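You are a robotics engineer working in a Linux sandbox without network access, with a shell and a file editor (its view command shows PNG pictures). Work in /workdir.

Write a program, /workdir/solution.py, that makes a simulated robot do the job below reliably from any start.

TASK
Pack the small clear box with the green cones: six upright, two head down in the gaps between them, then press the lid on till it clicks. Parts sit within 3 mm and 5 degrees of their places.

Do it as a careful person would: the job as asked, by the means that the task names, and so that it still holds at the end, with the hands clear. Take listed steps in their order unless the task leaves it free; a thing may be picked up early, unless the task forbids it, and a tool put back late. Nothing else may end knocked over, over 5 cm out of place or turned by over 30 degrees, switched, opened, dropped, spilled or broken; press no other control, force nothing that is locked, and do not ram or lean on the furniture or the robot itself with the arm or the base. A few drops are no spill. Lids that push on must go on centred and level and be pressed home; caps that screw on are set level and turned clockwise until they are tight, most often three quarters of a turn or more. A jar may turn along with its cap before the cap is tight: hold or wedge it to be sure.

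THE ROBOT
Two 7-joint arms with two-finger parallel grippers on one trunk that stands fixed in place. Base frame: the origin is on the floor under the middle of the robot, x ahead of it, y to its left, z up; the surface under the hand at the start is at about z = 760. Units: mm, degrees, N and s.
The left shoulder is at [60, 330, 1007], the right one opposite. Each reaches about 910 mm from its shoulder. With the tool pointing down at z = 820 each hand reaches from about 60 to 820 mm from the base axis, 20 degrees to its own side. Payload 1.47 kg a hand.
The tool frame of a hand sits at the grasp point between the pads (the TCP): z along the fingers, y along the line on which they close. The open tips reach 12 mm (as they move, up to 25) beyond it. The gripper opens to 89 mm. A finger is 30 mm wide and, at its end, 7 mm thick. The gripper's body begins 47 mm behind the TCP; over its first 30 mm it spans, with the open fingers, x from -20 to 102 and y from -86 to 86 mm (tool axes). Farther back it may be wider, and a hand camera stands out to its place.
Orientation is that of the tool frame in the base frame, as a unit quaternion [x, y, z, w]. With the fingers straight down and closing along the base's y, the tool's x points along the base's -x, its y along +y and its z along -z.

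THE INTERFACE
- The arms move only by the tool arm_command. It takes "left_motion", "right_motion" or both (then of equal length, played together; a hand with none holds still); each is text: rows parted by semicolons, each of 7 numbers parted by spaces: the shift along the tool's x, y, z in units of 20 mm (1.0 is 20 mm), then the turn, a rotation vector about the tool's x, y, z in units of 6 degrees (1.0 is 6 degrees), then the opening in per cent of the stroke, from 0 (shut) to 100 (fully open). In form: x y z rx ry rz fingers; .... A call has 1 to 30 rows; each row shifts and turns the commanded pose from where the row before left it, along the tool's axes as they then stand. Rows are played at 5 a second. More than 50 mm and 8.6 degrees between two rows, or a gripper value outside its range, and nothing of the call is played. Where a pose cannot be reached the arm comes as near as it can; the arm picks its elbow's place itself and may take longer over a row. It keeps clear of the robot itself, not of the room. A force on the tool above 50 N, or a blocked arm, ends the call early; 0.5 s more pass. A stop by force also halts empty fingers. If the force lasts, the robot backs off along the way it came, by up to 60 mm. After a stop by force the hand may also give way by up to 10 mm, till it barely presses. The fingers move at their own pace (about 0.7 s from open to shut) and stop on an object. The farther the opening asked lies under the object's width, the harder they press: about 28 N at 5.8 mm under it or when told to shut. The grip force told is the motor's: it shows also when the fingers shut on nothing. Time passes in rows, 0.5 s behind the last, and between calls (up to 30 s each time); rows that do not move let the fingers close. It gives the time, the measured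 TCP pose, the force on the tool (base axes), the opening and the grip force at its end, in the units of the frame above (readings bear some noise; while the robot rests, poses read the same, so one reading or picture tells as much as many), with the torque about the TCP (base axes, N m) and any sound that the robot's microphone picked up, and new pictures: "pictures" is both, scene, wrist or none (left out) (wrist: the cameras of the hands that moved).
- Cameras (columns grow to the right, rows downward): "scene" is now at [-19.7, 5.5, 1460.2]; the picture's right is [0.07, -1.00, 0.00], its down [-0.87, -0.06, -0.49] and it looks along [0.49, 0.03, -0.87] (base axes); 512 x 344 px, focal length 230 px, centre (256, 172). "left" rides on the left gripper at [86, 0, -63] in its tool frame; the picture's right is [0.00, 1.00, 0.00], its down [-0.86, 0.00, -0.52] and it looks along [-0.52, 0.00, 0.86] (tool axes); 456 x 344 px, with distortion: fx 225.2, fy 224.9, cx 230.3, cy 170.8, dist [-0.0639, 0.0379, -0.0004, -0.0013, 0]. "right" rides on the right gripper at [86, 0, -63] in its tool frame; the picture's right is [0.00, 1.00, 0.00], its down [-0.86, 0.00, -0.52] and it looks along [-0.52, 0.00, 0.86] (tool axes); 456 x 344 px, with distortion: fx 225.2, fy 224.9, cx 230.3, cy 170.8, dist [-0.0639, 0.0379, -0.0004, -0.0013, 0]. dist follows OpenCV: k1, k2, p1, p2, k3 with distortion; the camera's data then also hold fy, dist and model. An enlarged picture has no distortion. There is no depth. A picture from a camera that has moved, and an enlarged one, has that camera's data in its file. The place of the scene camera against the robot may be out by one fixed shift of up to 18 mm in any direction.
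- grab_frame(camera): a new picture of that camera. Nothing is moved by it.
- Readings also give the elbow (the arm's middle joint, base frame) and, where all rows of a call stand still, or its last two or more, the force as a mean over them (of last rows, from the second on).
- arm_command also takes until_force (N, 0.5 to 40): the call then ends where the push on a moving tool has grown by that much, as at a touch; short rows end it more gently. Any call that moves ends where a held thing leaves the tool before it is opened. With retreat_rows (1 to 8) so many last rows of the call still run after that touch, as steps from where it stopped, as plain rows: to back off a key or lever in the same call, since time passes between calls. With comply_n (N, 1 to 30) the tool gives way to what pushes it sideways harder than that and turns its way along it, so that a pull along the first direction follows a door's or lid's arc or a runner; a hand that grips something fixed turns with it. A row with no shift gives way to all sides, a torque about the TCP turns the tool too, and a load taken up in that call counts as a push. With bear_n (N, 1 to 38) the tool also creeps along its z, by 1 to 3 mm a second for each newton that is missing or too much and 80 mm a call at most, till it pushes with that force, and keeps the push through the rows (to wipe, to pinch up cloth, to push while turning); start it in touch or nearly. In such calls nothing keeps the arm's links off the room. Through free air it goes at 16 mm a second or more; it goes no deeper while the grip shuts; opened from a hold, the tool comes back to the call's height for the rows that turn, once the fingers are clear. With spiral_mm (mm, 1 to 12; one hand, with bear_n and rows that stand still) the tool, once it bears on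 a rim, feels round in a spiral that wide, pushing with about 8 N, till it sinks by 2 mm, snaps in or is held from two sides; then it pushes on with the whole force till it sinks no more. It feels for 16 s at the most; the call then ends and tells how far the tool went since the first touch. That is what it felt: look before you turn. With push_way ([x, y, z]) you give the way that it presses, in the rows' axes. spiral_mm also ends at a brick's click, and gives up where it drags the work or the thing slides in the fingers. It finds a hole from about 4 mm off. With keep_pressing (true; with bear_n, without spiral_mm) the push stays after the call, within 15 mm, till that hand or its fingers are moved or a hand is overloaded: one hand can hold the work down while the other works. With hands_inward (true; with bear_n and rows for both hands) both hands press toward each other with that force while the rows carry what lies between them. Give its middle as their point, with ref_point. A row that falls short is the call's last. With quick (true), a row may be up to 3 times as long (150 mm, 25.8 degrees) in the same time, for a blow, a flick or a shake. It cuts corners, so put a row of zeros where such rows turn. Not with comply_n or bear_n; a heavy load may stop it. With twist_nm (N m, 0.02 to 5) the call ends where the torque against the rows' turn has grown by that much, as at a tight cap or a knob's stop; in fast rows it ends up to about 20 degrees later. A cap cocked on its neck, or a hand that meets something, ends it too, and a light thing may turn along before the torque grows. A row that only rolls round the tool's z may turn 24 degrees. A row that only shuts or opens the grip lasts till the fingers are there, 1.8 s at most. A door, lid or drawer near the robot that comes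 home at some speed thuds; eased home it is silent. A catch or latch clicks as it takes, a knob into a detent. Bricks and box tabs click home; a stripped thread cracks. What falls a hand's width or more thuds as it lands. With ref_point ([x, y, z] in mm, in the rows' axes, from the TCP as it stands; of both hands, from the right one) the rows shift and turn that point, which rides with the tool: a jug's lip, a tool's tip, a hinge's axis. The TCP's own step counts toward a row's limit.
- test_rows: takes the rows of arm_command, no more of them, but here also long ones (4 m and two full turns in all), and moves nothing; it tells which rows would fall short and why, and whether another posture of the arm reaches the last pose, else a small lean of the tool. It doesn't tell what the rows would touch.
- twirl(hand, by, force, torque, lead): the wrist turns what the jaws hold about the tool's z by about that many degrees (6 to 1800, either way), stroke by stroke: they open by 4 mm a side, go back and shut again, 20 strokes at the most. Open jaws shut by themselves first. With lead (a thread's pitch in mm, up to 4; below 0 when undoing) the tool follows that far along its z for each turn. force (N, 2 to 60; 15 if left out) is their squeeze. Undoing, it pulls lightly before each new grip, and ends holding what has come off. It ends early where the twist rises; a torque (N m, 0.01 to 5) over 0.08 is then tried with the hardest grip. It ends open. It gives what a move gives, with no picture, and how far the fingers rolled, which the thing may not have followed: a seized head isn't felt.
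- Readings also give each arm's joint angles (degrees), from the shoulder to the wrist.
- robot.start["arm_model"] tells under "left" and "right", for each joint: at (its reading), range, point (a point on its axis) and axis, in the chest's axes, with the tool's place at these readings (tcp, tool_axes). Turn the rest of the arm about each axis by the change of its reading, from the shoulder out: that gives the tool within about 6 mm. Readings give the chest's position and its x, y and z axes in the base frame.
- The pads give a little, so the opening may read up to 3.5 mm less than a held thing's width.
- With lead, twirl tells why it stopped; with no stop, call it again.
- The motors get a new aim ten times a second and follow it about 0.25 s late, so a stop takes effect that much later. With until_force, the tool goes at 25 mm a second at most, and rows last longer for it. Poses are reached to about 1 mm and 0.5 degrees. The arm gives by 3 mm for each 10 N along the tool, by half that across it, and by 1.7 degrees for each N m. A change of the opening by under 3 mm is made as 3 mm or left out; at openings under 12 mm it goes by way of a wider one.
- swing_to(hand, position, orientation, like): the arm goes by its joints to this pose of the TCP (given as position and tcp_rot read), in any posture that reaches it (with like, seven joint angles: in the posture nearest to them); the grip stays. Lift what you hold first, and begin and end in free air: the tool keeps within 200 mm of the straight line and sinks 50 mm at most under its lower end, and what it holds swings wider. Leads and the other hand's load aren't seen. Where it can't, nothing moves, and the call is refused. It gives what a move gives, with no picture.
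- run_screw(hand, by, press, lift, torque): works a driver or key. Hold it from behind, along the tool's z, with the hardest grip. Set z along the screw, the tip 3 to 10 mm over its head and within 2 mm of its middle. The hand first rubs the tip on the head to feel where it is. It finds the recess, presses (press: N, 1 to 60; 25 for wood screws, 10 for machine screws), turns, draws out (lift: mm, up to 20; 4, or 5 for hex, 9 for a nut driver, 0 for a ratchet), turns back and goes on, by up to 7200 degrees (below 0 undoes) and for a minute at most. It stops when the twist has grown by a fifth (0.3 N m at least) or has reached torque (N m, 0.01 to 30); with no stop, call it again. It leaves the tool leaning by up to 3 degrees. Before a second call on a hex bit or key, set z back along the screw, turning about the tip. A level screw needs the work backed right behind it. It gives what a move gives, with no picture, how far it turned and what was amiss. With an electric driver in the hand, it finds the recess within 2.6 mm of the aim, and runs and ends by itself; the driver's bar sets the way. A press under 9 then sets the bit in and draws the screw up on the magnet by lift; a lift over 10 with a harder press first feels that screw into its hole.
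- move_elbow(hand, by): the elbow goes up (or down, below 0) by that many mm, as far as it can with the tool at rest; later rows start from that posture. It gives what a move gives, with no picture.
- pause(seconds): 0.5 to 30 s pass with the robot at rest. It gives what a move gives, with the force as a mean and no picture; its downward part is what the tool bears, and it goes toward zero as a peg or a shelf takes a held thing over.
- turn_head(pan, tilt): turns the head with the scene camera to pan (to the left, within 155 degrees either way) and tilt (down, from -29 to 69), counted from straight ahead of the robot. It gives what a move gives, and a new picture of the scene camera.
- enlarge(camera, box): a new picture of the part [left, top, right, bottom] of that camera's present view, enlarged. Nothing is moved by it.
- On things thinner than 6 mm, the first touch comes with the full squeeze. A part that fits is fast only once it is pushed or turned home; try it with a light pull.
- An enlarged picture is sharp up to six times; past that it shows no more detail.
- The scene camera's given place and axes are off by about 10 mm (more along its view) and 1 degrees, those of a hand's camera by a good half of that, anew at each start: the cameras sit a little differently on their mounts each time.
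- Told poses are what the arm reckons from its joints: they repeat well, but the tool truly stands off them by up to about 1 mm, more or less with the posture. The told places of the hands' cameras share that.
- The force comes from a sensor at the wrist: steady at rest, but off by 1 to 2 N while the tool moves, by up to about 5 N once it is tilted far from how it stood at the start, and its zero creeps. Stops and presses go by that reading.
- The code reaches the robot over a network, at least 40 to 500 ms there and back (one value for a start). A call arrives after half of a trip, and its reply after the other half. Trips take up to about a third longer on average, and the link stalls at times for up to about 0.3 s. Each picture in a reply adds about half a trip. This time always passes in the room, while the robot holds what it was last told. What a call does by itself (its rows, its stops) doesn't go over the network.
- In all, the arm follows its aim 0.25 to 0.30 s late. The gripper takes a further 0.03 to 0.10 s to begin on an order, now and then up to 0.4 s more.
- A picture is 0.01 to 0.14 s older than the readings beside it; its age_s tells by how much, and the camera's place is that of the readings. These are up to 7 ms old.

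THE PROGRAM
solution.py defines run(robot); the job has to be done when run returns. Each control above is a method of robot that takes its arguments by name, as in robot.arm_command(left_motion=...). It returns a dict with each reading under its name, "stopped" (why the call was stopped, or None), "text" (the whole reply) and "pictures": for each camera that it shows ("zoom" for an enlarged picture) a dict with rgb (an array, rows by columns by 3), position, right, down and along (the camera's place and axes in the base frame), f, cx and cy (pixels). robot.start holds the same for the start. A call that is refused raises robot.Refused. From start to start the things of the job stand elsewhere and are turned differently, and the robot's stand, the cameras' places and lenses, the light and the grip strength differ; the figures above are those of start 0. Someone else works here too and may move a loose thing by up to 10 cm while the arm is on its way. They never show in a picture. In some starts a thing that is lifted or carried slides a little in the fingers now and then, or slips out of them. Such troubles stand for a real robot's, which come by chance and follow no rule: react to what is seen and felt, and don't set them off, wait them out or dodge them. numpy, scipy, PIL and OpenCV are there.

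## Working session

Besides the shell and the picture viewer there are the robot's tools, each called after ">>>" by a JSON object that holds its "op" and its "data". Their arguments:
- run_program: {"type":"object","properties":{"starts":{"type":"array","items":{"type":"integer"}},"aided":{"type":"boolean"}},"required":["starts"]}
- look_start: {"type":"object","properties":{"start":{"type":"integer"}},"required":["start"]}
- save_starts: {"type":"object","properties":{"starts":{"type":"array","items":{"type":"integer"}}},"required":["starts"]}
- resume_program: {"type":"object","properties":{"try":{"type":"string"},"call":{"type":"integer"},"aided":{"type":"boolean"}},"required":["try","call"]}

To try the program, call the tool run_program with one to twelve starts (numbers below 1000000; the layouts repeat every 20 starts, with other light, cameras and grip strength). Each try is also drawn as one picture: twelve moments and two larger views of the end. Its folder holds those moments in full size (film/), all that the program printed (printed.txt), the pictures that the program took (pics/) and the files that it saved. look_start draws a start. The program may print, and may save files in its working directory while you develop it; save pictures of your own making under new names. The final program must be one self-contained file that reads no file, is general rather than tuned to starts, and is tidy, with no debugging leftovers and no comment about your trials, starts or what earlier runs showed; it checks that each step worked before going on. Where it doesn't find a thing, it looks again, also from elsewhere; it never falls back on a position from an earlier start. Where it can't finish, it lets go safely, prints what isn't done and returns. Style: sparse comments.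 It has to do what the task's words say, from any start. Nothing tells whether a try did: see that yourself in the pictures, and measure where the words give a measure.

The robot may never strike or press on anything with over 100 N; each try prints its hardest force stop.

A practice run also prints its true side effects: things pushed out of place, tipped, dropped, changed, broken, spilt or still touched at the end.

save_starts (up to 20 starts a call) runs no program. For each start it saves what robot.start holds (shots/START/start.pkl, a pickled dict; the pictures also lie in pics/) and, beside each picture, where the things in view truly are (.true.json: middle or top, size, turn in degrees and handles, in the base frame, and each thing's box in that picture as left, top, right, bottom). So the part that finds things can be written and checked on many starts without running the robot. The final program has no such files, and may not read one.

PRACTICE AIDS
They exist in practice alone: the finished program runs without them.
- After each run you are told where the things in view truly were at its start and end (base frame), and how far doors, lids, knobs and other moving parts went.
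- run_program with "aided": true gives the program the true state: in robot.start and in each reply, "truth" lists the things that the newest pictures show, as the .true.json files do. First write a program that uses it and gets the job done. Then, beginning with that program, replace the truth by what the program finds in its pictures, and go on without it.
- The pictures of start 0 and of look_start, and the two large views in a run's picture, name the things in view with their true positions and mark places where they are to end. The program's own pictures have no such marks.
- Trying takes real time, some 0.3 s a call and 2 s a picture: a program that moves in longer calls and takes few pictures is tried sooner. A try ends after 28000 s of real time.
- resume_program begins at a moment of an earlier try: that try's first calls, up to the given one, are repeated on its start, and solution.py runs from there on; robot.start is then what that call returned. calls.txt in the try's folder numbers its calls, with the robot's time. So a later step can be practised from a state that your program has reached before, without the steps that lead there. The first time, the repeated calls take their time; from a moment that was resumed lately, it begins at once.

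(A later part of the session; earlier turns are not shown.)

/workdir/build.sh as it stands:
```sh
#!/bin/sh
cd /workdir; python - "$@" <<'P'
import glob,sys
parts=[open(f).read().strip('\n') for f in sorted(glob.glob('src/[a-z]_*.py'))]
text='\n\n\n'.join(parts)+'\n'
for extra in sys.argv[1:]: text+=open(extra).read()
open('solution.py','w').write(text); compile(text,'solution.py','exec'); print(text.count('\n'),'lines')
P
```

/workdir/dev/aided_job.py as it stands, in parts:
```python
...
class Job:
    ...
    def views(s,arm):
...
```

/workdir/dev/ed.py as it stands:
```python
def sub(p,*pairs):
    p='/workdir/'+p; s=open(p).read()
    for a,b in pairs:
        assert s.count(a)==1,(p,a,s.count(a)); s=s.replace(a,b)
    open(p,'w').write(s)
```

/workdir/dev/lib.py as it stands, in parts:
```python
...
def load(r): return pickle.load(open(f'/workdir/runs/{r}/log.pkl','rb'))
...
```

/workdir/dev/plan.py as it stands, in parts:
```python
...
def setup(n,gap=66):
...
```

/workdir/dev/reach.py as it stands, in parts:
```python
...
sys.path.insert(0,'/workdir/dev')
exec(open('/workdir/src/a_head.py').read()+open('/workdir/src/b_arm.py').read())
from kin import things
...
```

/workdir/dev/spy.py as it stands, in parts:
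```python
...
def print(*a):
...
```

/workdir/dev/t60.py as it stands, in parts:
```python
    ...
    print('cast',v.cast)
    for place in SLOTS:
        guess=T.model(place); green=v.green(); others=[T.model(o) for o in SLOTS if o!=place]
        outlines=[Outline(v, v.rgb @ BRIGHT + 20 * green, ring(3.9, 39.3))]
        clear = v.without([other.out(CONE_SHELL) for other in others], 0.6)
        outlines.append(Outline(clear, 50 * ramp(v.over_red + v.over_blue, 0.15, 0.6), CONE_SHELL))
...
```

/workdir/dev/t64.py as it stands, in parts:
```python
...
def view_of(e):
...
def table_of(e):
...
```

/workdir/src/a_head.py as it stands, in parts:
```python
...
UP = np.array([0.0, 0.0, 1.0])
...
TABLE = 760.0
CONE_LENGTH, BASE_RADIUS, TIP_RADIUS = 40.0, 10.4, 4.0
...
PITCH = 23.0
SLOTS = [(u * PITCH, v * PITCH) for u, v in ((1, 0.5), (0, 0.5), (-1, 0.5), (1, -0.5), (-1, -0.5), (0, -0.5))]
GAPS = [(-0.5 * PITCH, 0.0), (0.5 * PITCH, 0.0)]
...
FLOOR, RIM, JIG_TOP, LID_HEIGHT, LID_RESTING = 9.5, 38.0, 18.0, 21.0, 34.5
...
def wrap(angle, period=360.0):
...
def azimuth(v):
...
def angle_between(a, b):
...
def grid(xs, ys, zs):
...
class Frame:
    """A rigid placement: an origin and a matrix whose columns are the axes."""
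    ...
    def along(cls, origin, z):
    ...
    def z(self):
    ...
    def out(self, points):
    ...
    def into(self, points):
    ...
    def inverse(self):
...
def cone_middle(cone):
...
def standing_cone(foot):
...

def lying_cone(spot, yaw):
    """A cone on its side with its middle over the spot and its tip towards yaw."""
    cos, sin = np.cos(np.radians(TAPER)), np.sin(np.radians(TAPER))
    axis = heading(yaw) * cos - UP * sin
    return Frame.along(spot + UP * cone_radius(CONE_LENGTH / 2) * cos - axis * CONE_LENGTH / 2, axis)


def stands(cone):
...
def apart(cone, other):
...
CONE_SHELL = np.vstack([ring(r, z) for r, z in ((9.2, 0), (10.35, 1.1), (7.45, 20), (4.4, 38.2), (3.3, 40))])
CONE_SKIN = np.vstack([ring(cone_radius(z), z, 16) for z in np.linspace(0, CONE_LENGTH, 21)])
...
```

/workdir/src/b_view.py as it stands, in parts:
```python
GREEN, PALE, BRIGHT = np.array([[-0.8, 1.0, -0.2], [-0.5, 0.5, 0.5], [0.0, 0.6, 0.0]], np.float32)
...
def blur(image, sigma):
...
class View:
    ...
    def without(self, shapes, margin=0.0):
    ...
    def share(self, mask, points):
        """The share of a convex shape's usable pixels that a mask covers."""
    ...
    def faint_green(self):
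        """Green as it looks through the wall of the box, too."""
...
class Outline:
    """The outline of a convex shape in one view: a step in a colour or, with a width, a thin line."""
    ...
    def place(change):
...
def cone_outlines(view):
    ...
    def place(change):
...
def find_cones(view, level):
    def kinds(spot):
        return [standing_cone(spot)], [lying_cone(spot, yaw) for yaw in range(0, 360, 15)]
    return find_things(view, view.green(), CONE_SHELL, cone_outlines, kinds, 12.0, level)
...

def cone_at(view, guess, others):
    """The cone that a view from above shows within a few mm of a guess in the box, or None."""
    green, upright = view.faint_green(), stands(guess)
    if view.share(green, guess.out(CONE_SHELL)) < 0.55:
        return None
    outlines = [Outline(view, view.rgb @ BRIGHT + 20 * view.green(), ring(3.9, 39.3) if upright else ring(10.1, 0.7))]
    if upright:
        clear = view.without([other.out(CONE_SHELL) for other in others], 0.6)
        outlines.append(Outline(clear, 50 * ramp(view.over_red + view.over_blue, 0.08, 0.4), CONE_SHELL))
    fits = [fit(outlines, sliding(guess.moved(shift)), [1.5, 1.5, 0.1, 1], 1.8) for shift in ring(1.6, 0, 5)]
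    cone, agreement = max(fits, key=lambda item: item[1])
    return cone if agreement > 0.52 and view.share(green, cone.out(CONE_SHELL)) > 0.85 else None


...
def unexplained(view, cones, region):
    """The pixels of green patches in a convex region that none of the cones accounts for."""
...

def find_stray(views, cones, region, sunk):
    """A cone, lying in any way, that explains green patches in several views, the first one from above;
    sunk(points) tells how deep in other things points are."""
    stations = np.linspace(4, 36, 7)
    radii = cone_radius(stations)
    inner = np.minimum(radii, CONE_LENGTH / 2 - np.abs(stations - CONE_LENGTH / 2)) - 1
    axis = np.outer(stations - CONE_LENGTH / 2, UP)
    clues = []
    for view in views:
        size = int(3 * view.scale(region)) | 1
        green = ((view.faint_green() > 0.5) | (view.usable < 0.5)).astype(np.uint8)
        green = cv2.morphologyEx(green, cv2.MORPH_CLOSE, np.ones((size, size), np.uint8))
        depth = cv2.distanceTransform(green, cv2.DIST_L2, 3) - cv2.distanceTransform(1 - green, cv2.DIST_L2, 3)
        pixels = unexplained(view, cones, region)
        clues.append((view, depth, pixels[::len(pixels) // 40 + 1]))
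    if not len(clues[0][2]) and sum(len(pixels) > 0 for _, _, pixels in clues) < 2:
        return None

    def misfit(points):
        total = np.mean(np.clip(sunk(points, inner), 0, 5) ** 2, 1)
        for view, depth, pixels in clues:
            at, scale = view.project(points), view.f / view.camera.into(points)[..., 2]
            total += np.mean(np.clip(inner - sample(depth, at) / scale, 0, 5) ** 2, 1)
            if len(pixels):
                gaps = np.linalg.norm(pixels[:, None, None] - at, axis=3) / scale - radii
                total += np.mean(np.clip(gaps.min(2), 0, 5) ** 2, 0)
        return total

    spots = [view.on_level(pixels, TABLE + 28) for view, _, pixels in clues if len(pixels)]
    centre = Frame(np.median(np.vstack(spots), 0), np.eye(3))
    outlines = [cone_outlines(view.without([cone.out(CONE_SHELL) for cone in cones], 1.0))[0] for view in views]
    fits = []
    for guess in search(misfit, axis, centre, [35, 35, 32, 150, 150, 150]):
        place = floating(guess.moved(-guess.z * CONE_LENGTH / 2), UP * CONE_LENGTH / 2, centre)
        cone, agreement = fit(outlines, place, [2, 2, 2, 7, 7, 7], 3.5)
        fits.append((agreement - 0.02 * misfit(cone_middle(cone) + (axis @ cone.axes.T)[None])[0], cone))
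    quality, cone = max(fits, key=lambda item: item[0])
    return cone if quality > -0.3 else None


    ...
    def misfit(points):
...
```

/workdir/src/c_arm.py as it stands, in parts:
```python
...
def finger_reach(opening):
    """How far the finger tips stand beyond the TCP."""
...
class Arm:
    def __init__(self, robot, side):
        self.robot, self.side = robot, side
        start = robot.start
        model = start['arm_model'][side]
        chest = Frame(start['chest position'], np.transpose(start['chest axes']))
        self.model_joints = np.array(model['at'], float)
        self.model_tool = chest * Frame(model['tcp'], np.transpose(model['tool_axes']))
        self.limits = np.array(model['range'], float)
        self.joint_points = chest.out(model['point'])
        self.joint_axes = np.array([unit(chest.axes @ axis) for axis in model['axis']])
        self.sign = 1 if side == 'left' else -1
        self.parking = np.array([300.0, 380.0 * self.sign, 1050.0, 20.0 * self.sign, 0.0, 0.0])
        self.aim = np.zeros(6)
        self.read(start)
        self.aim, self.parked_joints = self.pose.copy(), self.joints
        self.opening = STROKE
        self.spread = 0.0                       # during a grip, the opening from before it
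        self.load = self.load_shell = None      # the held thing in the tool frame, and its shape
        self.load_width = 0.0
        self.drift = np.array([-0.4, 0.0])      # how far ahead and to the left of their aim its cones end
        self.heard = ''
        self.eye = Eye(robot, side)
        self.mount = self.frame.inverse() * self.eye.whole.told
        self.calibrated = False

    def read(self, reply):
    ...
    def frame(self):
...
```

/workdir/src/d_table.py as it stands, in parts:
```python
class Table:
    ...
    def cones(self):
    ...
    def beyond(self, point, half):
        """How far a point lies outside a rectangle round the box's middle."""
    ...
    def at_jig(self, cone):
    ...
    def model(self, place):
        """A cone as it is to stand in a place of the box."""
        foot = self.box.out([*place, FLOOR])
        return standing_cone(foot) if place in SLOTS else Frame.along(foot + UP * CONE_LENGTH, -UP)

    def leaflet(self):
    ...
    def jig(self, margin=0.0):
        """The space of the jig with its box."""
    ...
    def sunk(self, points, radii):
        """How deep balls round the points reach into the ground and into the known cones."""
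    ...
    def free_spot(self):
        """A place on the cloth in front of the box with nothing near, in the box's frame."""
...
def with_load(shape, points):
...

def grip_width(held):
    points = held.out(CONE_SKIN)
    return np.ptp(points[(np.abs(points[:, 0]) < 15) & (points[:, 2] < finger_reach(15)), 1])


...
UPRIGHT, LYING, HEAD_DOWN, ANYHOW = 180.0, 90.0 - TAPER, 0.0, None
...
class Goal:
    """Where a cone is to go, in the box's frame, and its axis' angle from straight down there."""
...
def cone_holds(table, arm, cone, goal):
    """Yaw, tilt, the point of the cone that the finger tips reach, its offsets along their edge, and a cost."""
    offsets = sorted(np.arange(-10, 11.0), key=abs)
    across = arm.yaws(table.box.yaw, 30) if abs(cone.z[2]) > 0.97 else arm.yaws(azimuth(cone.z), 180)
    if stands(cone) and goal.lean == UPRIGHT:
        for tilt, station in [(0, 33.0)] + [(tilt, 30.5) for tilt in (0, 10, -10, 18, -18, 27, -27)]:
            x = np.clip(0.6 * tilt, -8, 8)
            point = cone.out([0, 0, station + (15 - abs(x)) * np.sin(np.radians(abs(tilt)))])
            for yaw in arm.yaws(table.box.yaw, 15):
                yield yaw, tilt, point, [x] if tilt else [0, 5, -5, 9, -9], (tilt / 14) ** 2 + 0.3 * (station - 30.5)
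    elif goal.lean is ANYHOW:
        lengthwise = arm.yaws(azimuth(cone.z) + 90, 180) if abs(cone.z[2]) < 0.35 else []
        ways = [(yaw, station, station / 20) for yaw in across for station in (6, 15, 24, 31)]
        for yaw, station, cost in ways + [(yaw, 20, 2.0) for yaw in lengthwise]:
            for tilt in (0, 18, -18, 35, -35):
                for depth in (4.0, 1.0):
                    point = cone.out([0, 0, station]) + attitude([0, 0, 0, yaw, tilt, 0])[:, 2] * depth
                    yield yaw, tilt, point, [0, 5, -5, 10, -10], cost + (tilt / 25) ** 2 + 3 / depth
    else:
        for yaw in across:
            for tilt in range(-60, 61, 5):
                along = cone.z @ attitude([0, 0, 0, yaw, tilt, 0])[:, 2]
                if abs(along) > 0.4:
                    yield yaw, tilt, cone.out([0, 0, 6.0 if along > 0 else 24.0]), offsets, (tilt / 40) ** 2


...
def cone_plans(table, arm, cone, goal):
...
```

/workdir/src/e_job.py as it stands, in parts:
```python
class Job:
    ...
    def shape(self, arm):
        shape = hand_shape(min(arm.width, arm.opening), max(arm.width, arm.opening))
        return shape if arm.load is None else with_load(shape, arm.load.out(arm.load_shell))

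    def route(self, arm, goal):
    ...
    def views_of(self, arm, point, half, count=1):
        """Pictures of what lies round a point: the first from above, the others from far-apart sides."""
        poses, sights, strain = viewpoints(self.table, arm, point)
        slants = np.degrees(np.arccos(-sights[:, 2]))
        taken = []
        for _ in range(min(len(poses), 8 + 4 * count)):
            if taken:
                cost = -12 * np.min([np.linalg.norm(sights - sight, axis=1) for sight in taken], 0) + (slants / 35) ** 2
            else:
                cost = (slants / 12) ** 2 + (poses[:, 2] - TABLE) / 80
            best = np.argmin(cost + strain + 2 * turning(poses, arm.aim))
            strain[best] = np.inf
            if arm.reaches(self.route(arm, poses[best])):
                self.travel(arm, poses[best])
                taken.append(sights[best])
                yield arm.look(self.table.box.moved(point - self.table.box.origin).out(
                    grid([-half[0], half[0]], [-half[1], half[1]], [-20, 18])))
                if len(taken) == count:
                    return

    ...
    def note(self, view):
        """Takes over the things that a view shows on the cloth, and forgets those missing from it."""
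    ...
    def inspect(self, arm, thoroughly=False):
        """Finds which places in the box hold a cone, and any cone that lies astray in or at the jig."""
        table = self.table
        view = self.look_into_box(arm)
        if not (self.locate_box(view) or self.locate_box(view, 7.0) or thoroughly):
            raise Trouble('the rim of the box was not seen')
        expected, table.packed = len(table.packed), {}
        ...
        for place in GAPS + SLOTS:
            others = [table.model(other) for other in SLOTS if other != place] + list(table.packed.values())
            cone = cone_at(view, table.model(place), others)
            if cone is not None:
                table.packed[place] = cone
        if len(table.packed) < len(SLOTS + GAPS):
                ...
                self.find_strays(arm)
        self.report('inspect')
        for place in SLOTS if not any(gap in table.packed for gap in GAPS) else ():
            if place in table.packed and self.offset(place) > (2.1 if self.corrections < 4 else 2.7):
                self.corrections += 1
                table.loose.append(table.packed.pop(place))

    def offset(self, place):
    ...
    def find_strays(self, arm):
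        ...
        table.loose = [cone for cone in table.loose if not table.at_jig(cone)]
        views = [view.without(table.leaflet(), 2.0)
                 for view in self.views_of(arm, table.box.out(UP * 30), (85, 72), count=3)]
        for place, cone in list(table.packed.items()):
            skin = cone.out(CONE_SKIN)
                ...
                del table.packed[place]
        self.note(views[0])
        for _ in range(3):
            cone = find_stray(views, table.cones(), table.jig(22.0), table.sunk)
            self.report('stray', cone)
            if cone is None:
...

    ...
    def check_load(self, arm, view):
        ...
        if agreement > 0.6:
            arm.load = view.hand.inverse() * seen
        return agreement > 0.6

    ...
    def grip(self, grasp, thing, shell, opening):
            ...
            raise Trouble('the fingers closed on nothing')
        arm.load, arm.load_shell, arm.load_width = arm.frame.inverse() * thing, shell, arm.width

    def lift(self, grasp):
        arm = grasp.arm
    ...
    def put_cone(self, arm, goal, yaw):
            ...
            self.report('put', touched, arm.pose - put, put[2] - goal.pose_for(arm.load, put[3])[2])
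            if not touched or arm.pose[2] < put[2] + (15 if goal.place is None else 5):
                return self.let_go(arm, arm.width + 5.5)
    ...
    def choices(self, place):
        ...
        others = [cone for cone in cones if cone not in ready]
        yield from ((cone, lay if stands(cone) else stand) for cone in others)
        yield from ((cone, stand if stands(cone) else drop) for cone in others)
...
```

View /workdir/pics/m2.png

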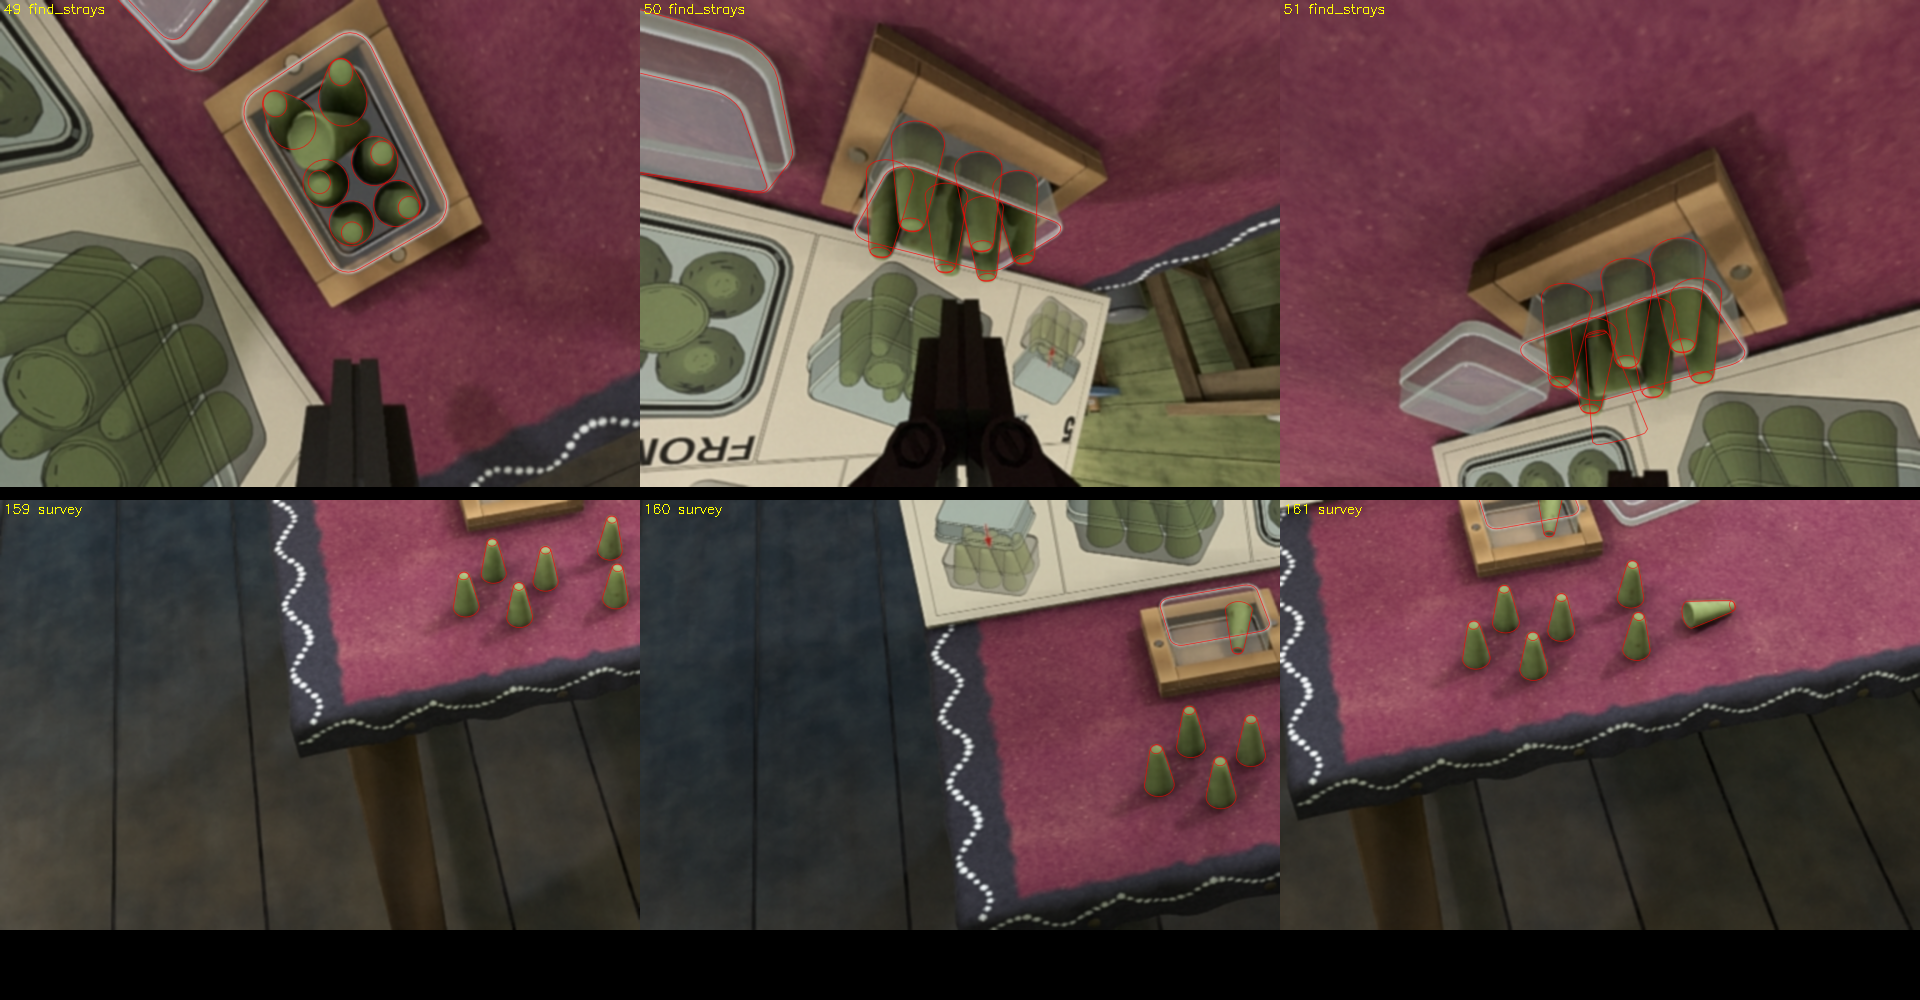

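View /workdir/pics/m.png

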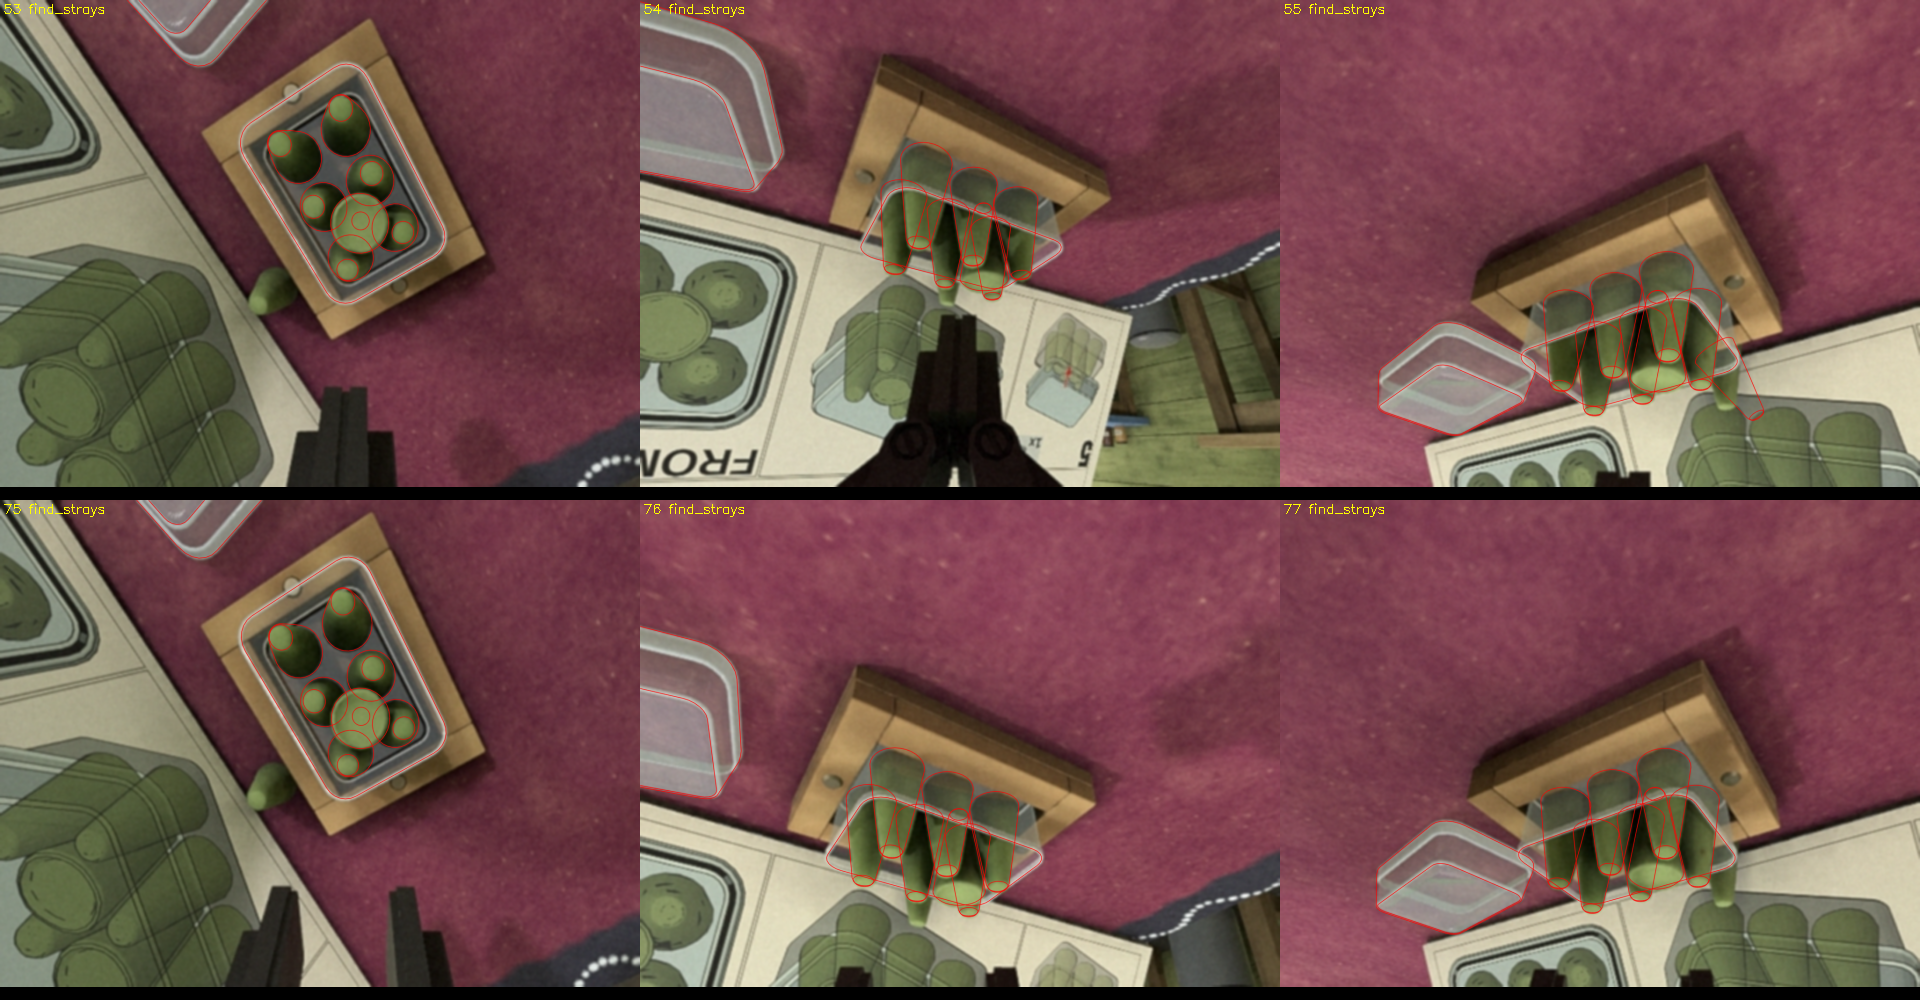

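```bash
cd /workdir && python - <<'P'
import sys; sys.path.insert(0,'dev')
from ed import sub
sub('src/b_view.py',
("def find_stray(views, cones, region, sunk):","def find_stray(views, cones, region, backdrop, sunk):"),
("""        green = ((view.faint_green() > 0.5) | (view.usable < 0.5)).astype(np.uint8)
""","""        plain = view.without(backdrop, 2.0)
        green = ((view.faint_green() * plain.usable + view.green() > 0.4) | (view.usable < 0.5)).astype(np.uint8)
"""),
("        pixels = unexplained(view, cones, region)\n","        pixels = unexplained(plain, cones, region)\n"),
("        total = np.mean(np.clip(sunk(points, inner), 0, 5) ** 2, 1)\n","        total = np.mean(np.clip(sunk(points, inner), 0, 5) ** 2 + (points[..., 2] - TABLE) / GRAV, 1)\n"),
("        return [standing_cone(spot)], [lying_cone","        return [standing_cone(spot)], [inverted_cone(spot)], [lying_cone"))
sub('src/a_head.py',("def lying_cone(","def inverted_cone(foot):\n    return Frame.along(foot + UP * CONE_LENGTH, -UP)\n\n\ndef lying_cone("))
sub('src/d_table.py',("else Frame.along(foot + UP * CONE_LENGTH, -UP)","else inverted_cone(foot)"))
P
cat > dev/t65.py <<'P'
import sys; sys.path.insert(0,'/workdir/dev')
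import lib
from t64 import *
for a in sys.argv[1:]: exec(a,lib.__dict__)
def one(c):
    run,k,E=c; T=table_of(E[1]); T.loose=[x for x in T.loose if not T.at_jig(x)]; views=[view_of(e) for e in E[1:]]; out=''
    tr=[t for t in E[1]['truth'] if 'green inc' in t['name']]
    for _ in range(2):
        cone=find_stray(views,T.cones(),T.jig(22.),T.leaflet(),T.sunk)
        if cone is None: break
        t=min([t for t in tr if all(np.linalg.norm(t['centre']-cone_middle(x))>3.5 for x in T.cones())] or tr,key=lambda t:np.linalg.norm(t['centre']-cone_middle(cone)))
        out+=' | %s err %.1f tilt %.0f/%d'%(T.box.into(cone_middle(cone)).round(),np.linalg.norm(t['centre']-cone_middle(cone)),angle_between(cone.z,UP),t['tilt']); T.loose.append(cone)
    return f'{run} {k} {len(T.packed)}'+out
if __name__=='__main__': print('\n'.join(Pool(2).map(one,pickle.load(open('/tmp/strays.pkl','rb')),1)))
P
sed -i '1a from multiprocessing import Pool' dev/lib.py; OMP_NUM_THREADS=1 python dev/t65.py GRAV=25
```

```text
022_start17 51 2 | [-11.  16.  31.] err 2.1 tilt 41/40
022_start17 58 1 | [-11.  16.  32.] err 1.8 tilt 41/40
022_start18 25 0 | [17. -2. 30.] err 1.0 tilt 1/0
022_start18 40 1 | [ 4. -9. 31.] err 1.1 tilt 51/52
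022_start19 50 3 | [-59. -49.   8.] err 2.0 tilt 100/100
022_start19 80 5 | [-20.  -9.  44.] err 14.3 tilt 2/0
022_start19 99 5 | [  2. -11.  26.] err 4.7 tilt 162/0
026_start108 53 7 | [-18.  37.  65.] err 47.3 tilt 9/0
026_start108 96 0
026_start109 53 6 | [20. -9. 35.] err 6.6 tilt 127/4
026_start109 74 6 | [17. -8. 30.] err 1.0 tilt 0/0
026_start112 49 6 | [11. -0. 29.] err 1.6 tilt 37/147
026_start112 91 5 | [12. -2. 29.] err 1.1 tilt 130/134
026_start112 128 4 | [15.  1. 17.] err 0.5 tilt 99/99
026_start112 135 3 | [15.  1. 18.] err 0.1 tilt 97/99
026_start112 142 2 | [18.  0. 18.] err 0.7 tilt 99/100
026_start112 149 1 | [18.  0. 18.] err 0.7 tilt 98/100
026_start112 156 0 | [18.  0. 18.] err 0.6 tilt 99/100
```

```bash
cd /workdir && python - <<'P'
import sys; sys.path.insert(0,'dev')
from ed import sub
sub('src/b_view.py',
("""        fits.append((agreement - 0.02 * misfit(cone_middle(cone) + (axis @ cone.axes.T)[None])[0], cone))
""","""        fits.append((agreement - MW * misfit(cone_middle(cone) + (axis @ cone.axes.T)[None])[0], cone))
        if DBG: print('   ',guess.origin.round(),guess.z,'%.2f'%misfit(guess.out(axis)[None])[0],cone_middle(cone).round(),cone.z,'%.2f %.2f'%(agreement,misfit(cone_middle(cone) + (axis @ cone.axes.T)[None])[0]),[len(c[2]) for c in clues])
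"""))
P
cat > dev/t66.py <<'P'
from t65 import *
for c in pickle.load(open('/tmp/strays.pkl','rb')):
    if (c[0][4:],c[1]) in (('start19',80),('start19',99),('start108',53),('start109',53),('start112',49)):
        print(one(c)); T=table_of(c[2][1]); print('  true',[(t['centre'],t['tilt']) for t in c[2][1]['truth'] if 'green inc' in t['name'] and all(np.linalg.norm(t['centre']-cone_middle(x))>3.5 for x in T.cones())])
P
OMP_NUM_THREADS=1 python dev/t66.py GRAV=25 MW=0.1 DBG=1; python dev/t50.py 026_start109 52 53 54 55 56 57 >/dev/null
```

```text
    [518.  51. 803.] [ 0.04 -0.02  1.  ] 2.07 [517.  50. 804.] [-0.03 -0.03  1.  ] 0.15 2.98 [40, 0, 0]
    [519.  50. 798.] [ 0.14 -0.04 -0.99] 4.64 [520.  50. 801.] [ 0.22 -0.13 -0.97] 0.13 9.32 [40, 0, 0]
    [514.  50. 794.] [-0.27 -0.01 -0.96] 4.72 [516.  50. 793.] [-0.3   0.02 -0.95] 0.11 5.76 [40, 0, 0]
    [515.  53. 794.] [-0.15  0.27 -0.95] 5.53 [513.  52. 795.] [-0.13  0.4  -0.91] 0.12 11.36 [40, 0, 0]
022_start19 80 5 | [-20.  -9.  44.] err 14.3 tilt 2/0
  true [([514.0, 53.0, 790.0], 0)]
    [523.  29. 791.] [ 0.12 -0.28 -0.95] 2.41 [525.  30. 790.] [-0.01 -0.27 -0.96] 0.08 5.22 [40, 0, 0]
    [521.  29. 789.] [-0.19 -0.26 -0.95] 3.16 [521.  29. 786.] [-0.26 -0.18 -0.95] 0.17 5.53 [40, 0, 0]
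    [522.  29. 800.] [-0.07 -0.08  0.99] 3.73 [522.  29. 800.] [-0.   -0.12  0.99] 0.09 4.16 [40, 0, 0]
    [523.  33. 794.] [ 0.17  0.24 -0.96] 4.04 [522.  33. 794.] [ 0.23  0.24 -0.94] 0.09 4.82 [40, 0, 0]
022_start19 99 5
  true [([520.0, 31.0, 790.0], 0)]
    [705.  42. 826.] [ 0.39  0.25 -0.89] 3.81 [706.  41. 826.] [ 0.39  0.33 -0.86] 0.09 9.65 [38, 0, 0]
    [705.  42. 826.] [-0.26 -0.09  0.96] 4.20 [704.  43. 825.] [-0.1  -0.12  0.99] 0.17 6.29 [38, 0, 0]
    [709.  44. 816.] [ 0.34  0.1  -0.94] 5.47 [708.  46. 816.] [ 0.49  0.11 -0.87] 0.14 9.05 [38, 0, 0]
    [711.  45. 810.] [ 0.52  0.23 -0.82] 5.82 [708.  44. 809.] [ 0.64  0.29 -0.71] 0.19 23.19 [38, 0, 0]
026_start108 53 7
  true [([718.0, 47.0, 780.0], 0)]
    [413.  55. 792.] [ 0.27  0.6  -0.75] 19.46 [414.  55. 792.] [ 0.26  0.55 -0.79] 0.30 19.86 [40, 40, 40]
    [413.  55. 797.] [ 0.35  0.77 -0.52] 19.67 [414.  56. 795.] [ 0.31  0.74 -0.6 ] 0.31 19.79 [40, 40, 40]
    [415.  54. 800.] [ 0.7   0.59 -0.39] 21.64 [416.  55. 796.] [ 0.56  0.61 -0.56] 0.31 22.65 [40, 40, 40]
    [416.  55. 803.] [ 0.78  0.61 -0.11] 22.30 [418.  54. 802.] [ 0.78  0.59 -0.21] 0.26 29.16 [40, 40, 40]
026_start109 53 6
  true [([416.0, 61.0, 791.0], 4), ([410.0, 47.0, 790.0], 175)]
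    [703.  13. 781.] [ 0.8   0.07 -0.59] 0.86 [701.  13. 781.] [ 0.74  0.06 -0.67] 0.08 1.15 [40, 0, 0]
    [703.  12. 785.] [ 0.6   0.13 -0.79] 0.98 [703.  12. 785.] [ 0.59  0.1  -0.8 ] 0.08 0.99 [40, 0, 0]
    [697.  13. 788.] [-0.58  0.08  0.81] 1.15 [697.  13. 788.] [-0.6   0.07  0.8 ] 0.09 1.19 [40, 0, 0]
    [702.  12. 789.] [ 0.93 -0.09 -0.37] 1.47 [702.  13. 789.] [ 0.93 -0.05 -0.37] 0.01 1.76 [40, 0, 0]
026_start112 49 6 | [13.  5. 25.] err 8.6 tilt 143/147
  true [([696.0, 13.0, 789.0], 147)]
```

View /workdir/pics/m.png

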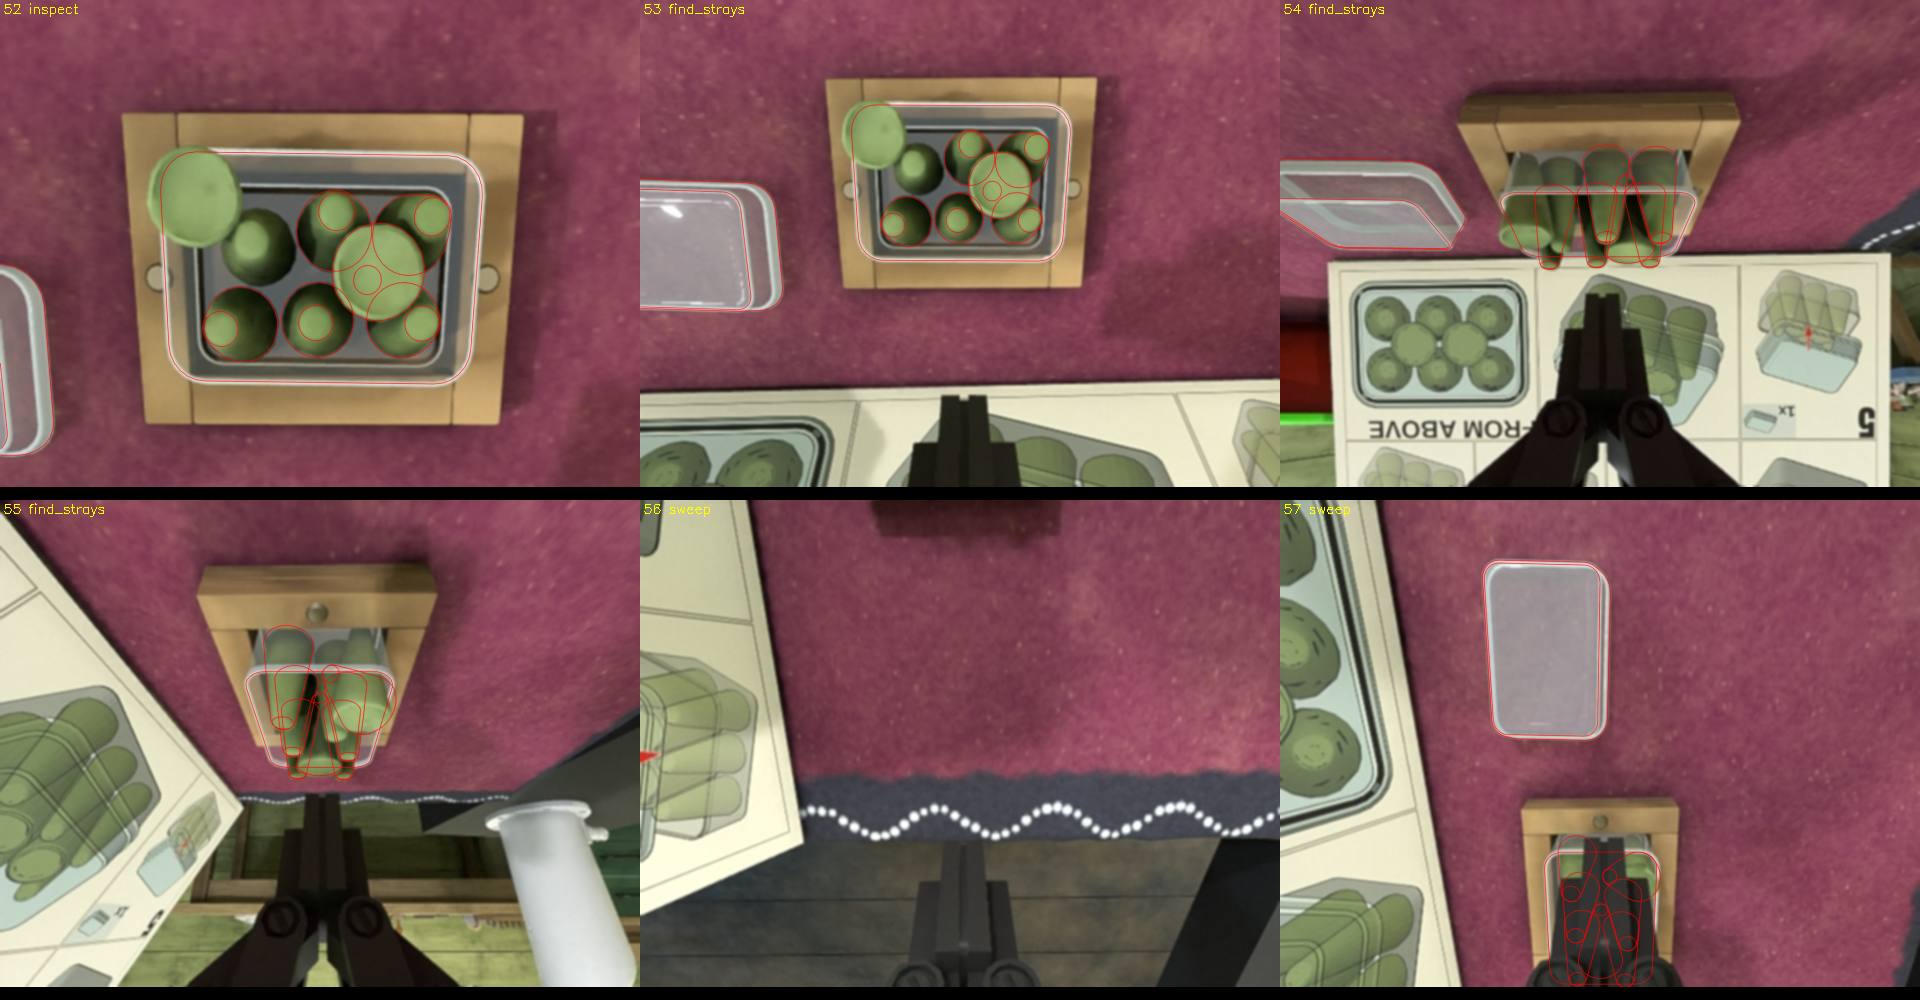

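```bash
cd /workdir && python - <<'P'
import sys; sys.path.insert(0,'dev')
from ed import sub
import re
s=open('src/b_view.py').read()
s=re.sub(r"        if DBG: print.*\n","",s).replace('/ GRAV','/ 25').replace('MW * misfit','0.04 * misfit')
open('src/b_view.py','w').write(s)
sub('src/b_view.py',
('''def cone_at(view, guess, others):
    """The cone that a view from above shows within a few mm of a guess in the box, or None."""
    green, upright = view.faint_green(), stands(guess)
    if view.share(green, guess.out(CONE_SHELL)) < 0.55:
        return None
''','''def cone_at(view, guess, others):
    """The cone that a view from above shows within a few mm of a guess in the box, and its outlines' agreement."""
    green, upright = view.faint_green(), stands(guess)
    if view.share(green, guess.out(CONE_SHELL)) < 0.55:
        return guess, 0.0
'''),
("    return cone if agreement > 0.52 and view.share(green, cone.out(CONE_SHELL)) > 0.85 else None\n",
'''    return cone, agreement * (view.share(green, cone.out(CONE_SHELL)) > 0.85)


def find_misplaced(view, cones, box):
    """A further cone that stands on either end anywhere in the box, or None."""
    green = view.faint_green()
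    feet = box.out(grid(np.arange(-30, 31, 3), np.arange(-18, 19, 3), [FLOOR]))
    guesses = [kind(foot) for foot in feet for kind in (standing_cone, inverted_cone)]
    guesses = [guess for guess in guesses if all(apart(guess, cone) > 12 for cone in cones)]
    fits = [cone_at(view, guess, cones) for guess in guesses if view.share(green, guess.out(CONE_SHELL)) > 0.85]
    cone, agreement = max(fits, key=lambda item: item[1], default=(None, 0))
    return cone if agreement > 0.7 else None
'''),
("total += np.mean(np.clip(gaps.min(2), 0, 5) ** 2, 0)","total += np.mean(np.clip(gaps.min(2), 0, 3) ** 2, 0)"),
("    outlines = [cone_outlines(view.without([cone.out(CONE_SHELL) for cone in cones], 1.0))[0] for view in views]\n",
"""    known = [cone.out(CONE_SHELL) for cone in cones]
    outlines = [Outline(view.without(known, 1.0), view.rgb @ GREEN + 20 * blur(view.faint_green(), 1), CONE_SHELL)
                for view in views]
"""))
sub('src/e_job.py',
("""            cone = cone_at(view, table.model(place), others)
            if cone is not None:
""","""            cone, agreement = cone_at(view, table.model(place), others)
            if agreement > 0.52:
"""),
("""        for place in SLOTS if not any(gap in table.packed for gap in GAPS) else ():
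            if place in table.packed and self.offset(place) > (2.1 if self.corrections < 4 else 2.7):
""","""        for place in SLOTS:
            hemmed_in = any(gap in table.packed and abs(gap[0] - place[0]) < PITCH for gap in GAPS)
            if place in table.packed and not hemmed_in and self.offset(place) > (2.1 if self.corrections < 4 else 2.7):
"""),
("""        views = [view.without(table.leaflet(), 2.0)
                 for view in self.views_of(arm, table.box.out(UP * 30), (85, 72), count=3)]
""","""        views = list(self.views_of(arm, table.box.out(UP * 30), (85, 72), count=4))
"""),
("""            cone = find_stray(views, table.cones(), table.jig(22.0), table.sunk)
""","""            cone = (find_misplaced(views[0], table.cones(), table.box)
                    or find_stray(views, table.cones(), table.jig(22.0), table.leaflet(), table.sunk))
"""),
("""        self.note(views[0])
        for _ in range(3):
""","""        self.note(views[0])
        for _ in range(max(len(SLOTS + GAPS) - len(table.cones()), 1)):
"""),
("""                cost = -12 * np.min([np.linalg.norm(sights - sight, axis=1) for sight in taken], 0) + (slants / 35) ** 2
""","""                cost = (slants / 30) ** 4 - 12 * np.min([np.linalg.norm(sights - old, axis=1) for old in taken], 0)
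"""),
("((cone, lay if stands(cone) else stand) for cone in others)","((cone, lay if abs(cone.z[2]) > 0.9 else stand) for cone in others)"),
("""        return shape if arm.load is None else with_load(shape, arm.load.out(arm.load_shell))
""","""        if arm.load is None:
            return shape
        points = arm.load.out(arm.load_shell)
        return with_load(shape, points if arm.load_sure else np.vstack([points, points + UP * 25]))
"""),
("""            arm.load = view.hand.inverse() * seen
""","""            arm.load, arm.load_sure = view.hand.inverse() * seen, True
"""),
("""        arm.load, arm.load_shell, arm.load_width = arm.frame.inverse() * thing, shell, arm.width
""","""        arm.load, arm.load_shell, arm.load_width = arm.frame.inverse() * thing, shell, arm.width
        arm.load_sure = False
"""),
("arm.pose[2] < put[2] + (15 if goal.place is None else 5)","goal.place is None or arm.pose[2] < put[2] + 5"),
)
sub('src/c_arm.py',("        self.load_width = 0.0\n","        self.load_width, self.load_sure = 0.0, False\n"))
sub('src/d_table.py',
('''def grip_width(held):
    points = held.out(CONE_SKIN)
    return np.ptp(points[(np.abs(points[:, 0]) < 15) & (points[:, 2] < finger_reach(15)), 1])
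''','''def grip_width(held):
    points = held.out(CONE_SKIN)
    return 2 * np.abs(points[(np.abs(points[:, 0]) < 15) & (points[:, 2] < finger_reach(15)), 1]).max()
'''),
("""        ways = [(yaw, station, station / 20) for yaw in across for station in (6, 15, 24, 31)]
""","""        ways = [(yaw, station, station / 20) for yaw in across for station in (6, 15, 24, 31, 37)]
"""))
P
grep -n "FAULT down" -A1 runs/026_start{108,109,112}/report.txt | head; python - <<'P'
import sys; sys.path.insert(0,'/workdir/dev')
from lib import *
for r in (108,109,112):
    L=load('026_start%d'%r); k=[k for k,e in enumerate(L) if e['label']=='survey' and k>20][0]; print(r,L[k]['n'])
P
cat dev/plan2.py | head -30
```

```text
runs/026_start108/report.txt:38:FAULT down back 7 at [16.6 -9.5 96.1] packed 7
runs/026_start108/report.txt-39-Trouble: the held thing left the fingers
--
runs/026_start109/report.txt:38:FAULT down back 26 at [ 25.  -21.2  93.9] packed 7
runs/026_start109/report.txt-39-Trouble: the held thing left the fingers
--
runs/026_start112/report.txt:33:FAULT down back 27 at [ 13.6 -17.6  94.3] packed 6
runs/026_start112/report.txt-34-Trouble: the held thing left the fingers
108 186
109 184
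112 167
import sys; sys.path.insert(0,'/workdir/dev')
from plan import *
for n in (0,4,6,11,15):
    T,arms=setup(n); a=arms[0]; out=[]
    for p in SLOTS:
        c=min([c for c in T.loose if stands(c)],key=lambda c:apart(c,T.model((0,0)))); g=Goal.in_box(T,p)
        pl=cone_plans(T,a,c,g); b=min(pl,key=lambda p:p.cost+turning(p.pick,a.aim),default=None)
        out.append('-' if b is None else '%.1f(%d,%d>%d w%.1f f%.1f)'%(b.cost,*b.pick[3:5],wrap(b.put[3]-T.box.yaw),b.width,b.put[2]-g.pose_for(b.held,b.put[3])[2]))
        T.remove(c); T.packed[p]=T.model(p); a.aim=b.put
    print(n,' '.join(out))
```

```bash
cd /workdir && python - <<'P'
import sys; sys.path.insert(0,'dev')
from ed import sub
sub('src/e_job.py',("goal.place is None or arm.pose[2] < put[2] + 5","arm.pose[2] < put[2] + (30 if goal.place is None else 5)"))
P
cat > dev/plan3.py <<'P'
import sys; sys.path.insert(0,'/workdir/dev')
from plan import *
def one(n):
    T,arms=setup(n); a=arms[0]; out=[]; rng=np.random.default_rng(0); t=time.time()
    while len(out)<16:
        u,v,yaw=rng.uniform(-25,25),rng.uniform(-15,15),rng.uniform(0,360)
        if not out: u,v,yaw=18,0,-106
        c=lying_cone(T.box.out([u,v,FLOOR]),T.box.yaw+yaw)
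        if T.beyond(c.out(CONE_SHELL),(35,23.5)).max()>0: continue
        T.loose=[c]; g=Goal(T,T.free_spot(),ANYHOW)
        b=min(cone_plans(T,a,c,g),key=lambda p:p.cost,default=None)
        out.append('(%d,%d,%d)'%(u,v,yaw)+('-' if b is None else '%.1f/%d/%d/w%.0f'%(b.cost,wrap(b.pick[3]-azimuth(c.z),180),b.pick[4],b.width)))
    return '%d %.0fs '%(n,time.time()-t)+' '.join(out)
if __name__=='__main__': print('\n'.join(Pool(2).map(one,(0,12))))
P
OMP_NUM_THREADS=1 python dev/plan3.py
```

```text
0 6s (18,0,-106)- (5,6,195)- (-10,-2,10)- (5,-3,358)- (11,0,111)- (-7,2,115)- (-3,3,358)- (22,-1,272)- (0,0,282)3.1/0/0/w19 (16,0,83)- (1,-1,335)- (12,0,334)- (-7,-2,347)- (-10,2,199)- (15,1,103)- (-4,12,15)-
12 6s (18,0,-106)- (5,6,195)- (-10,-2,10)- (5,-3,358)- (11,0,111)- (-7,2,115)- (-3,3,358)- (22,-1,272)- (0,0,282)4.5/0/0/w19 (16,0,83)- (1,-1,335)- (12,0,334)- (-7,-2,347)- (-10,2,199)- (15,1,103)- (-4,12,15)-
```

```bash
cd /workdir && ./build.sh dev/spy.py
```

```text
1846 lines
```

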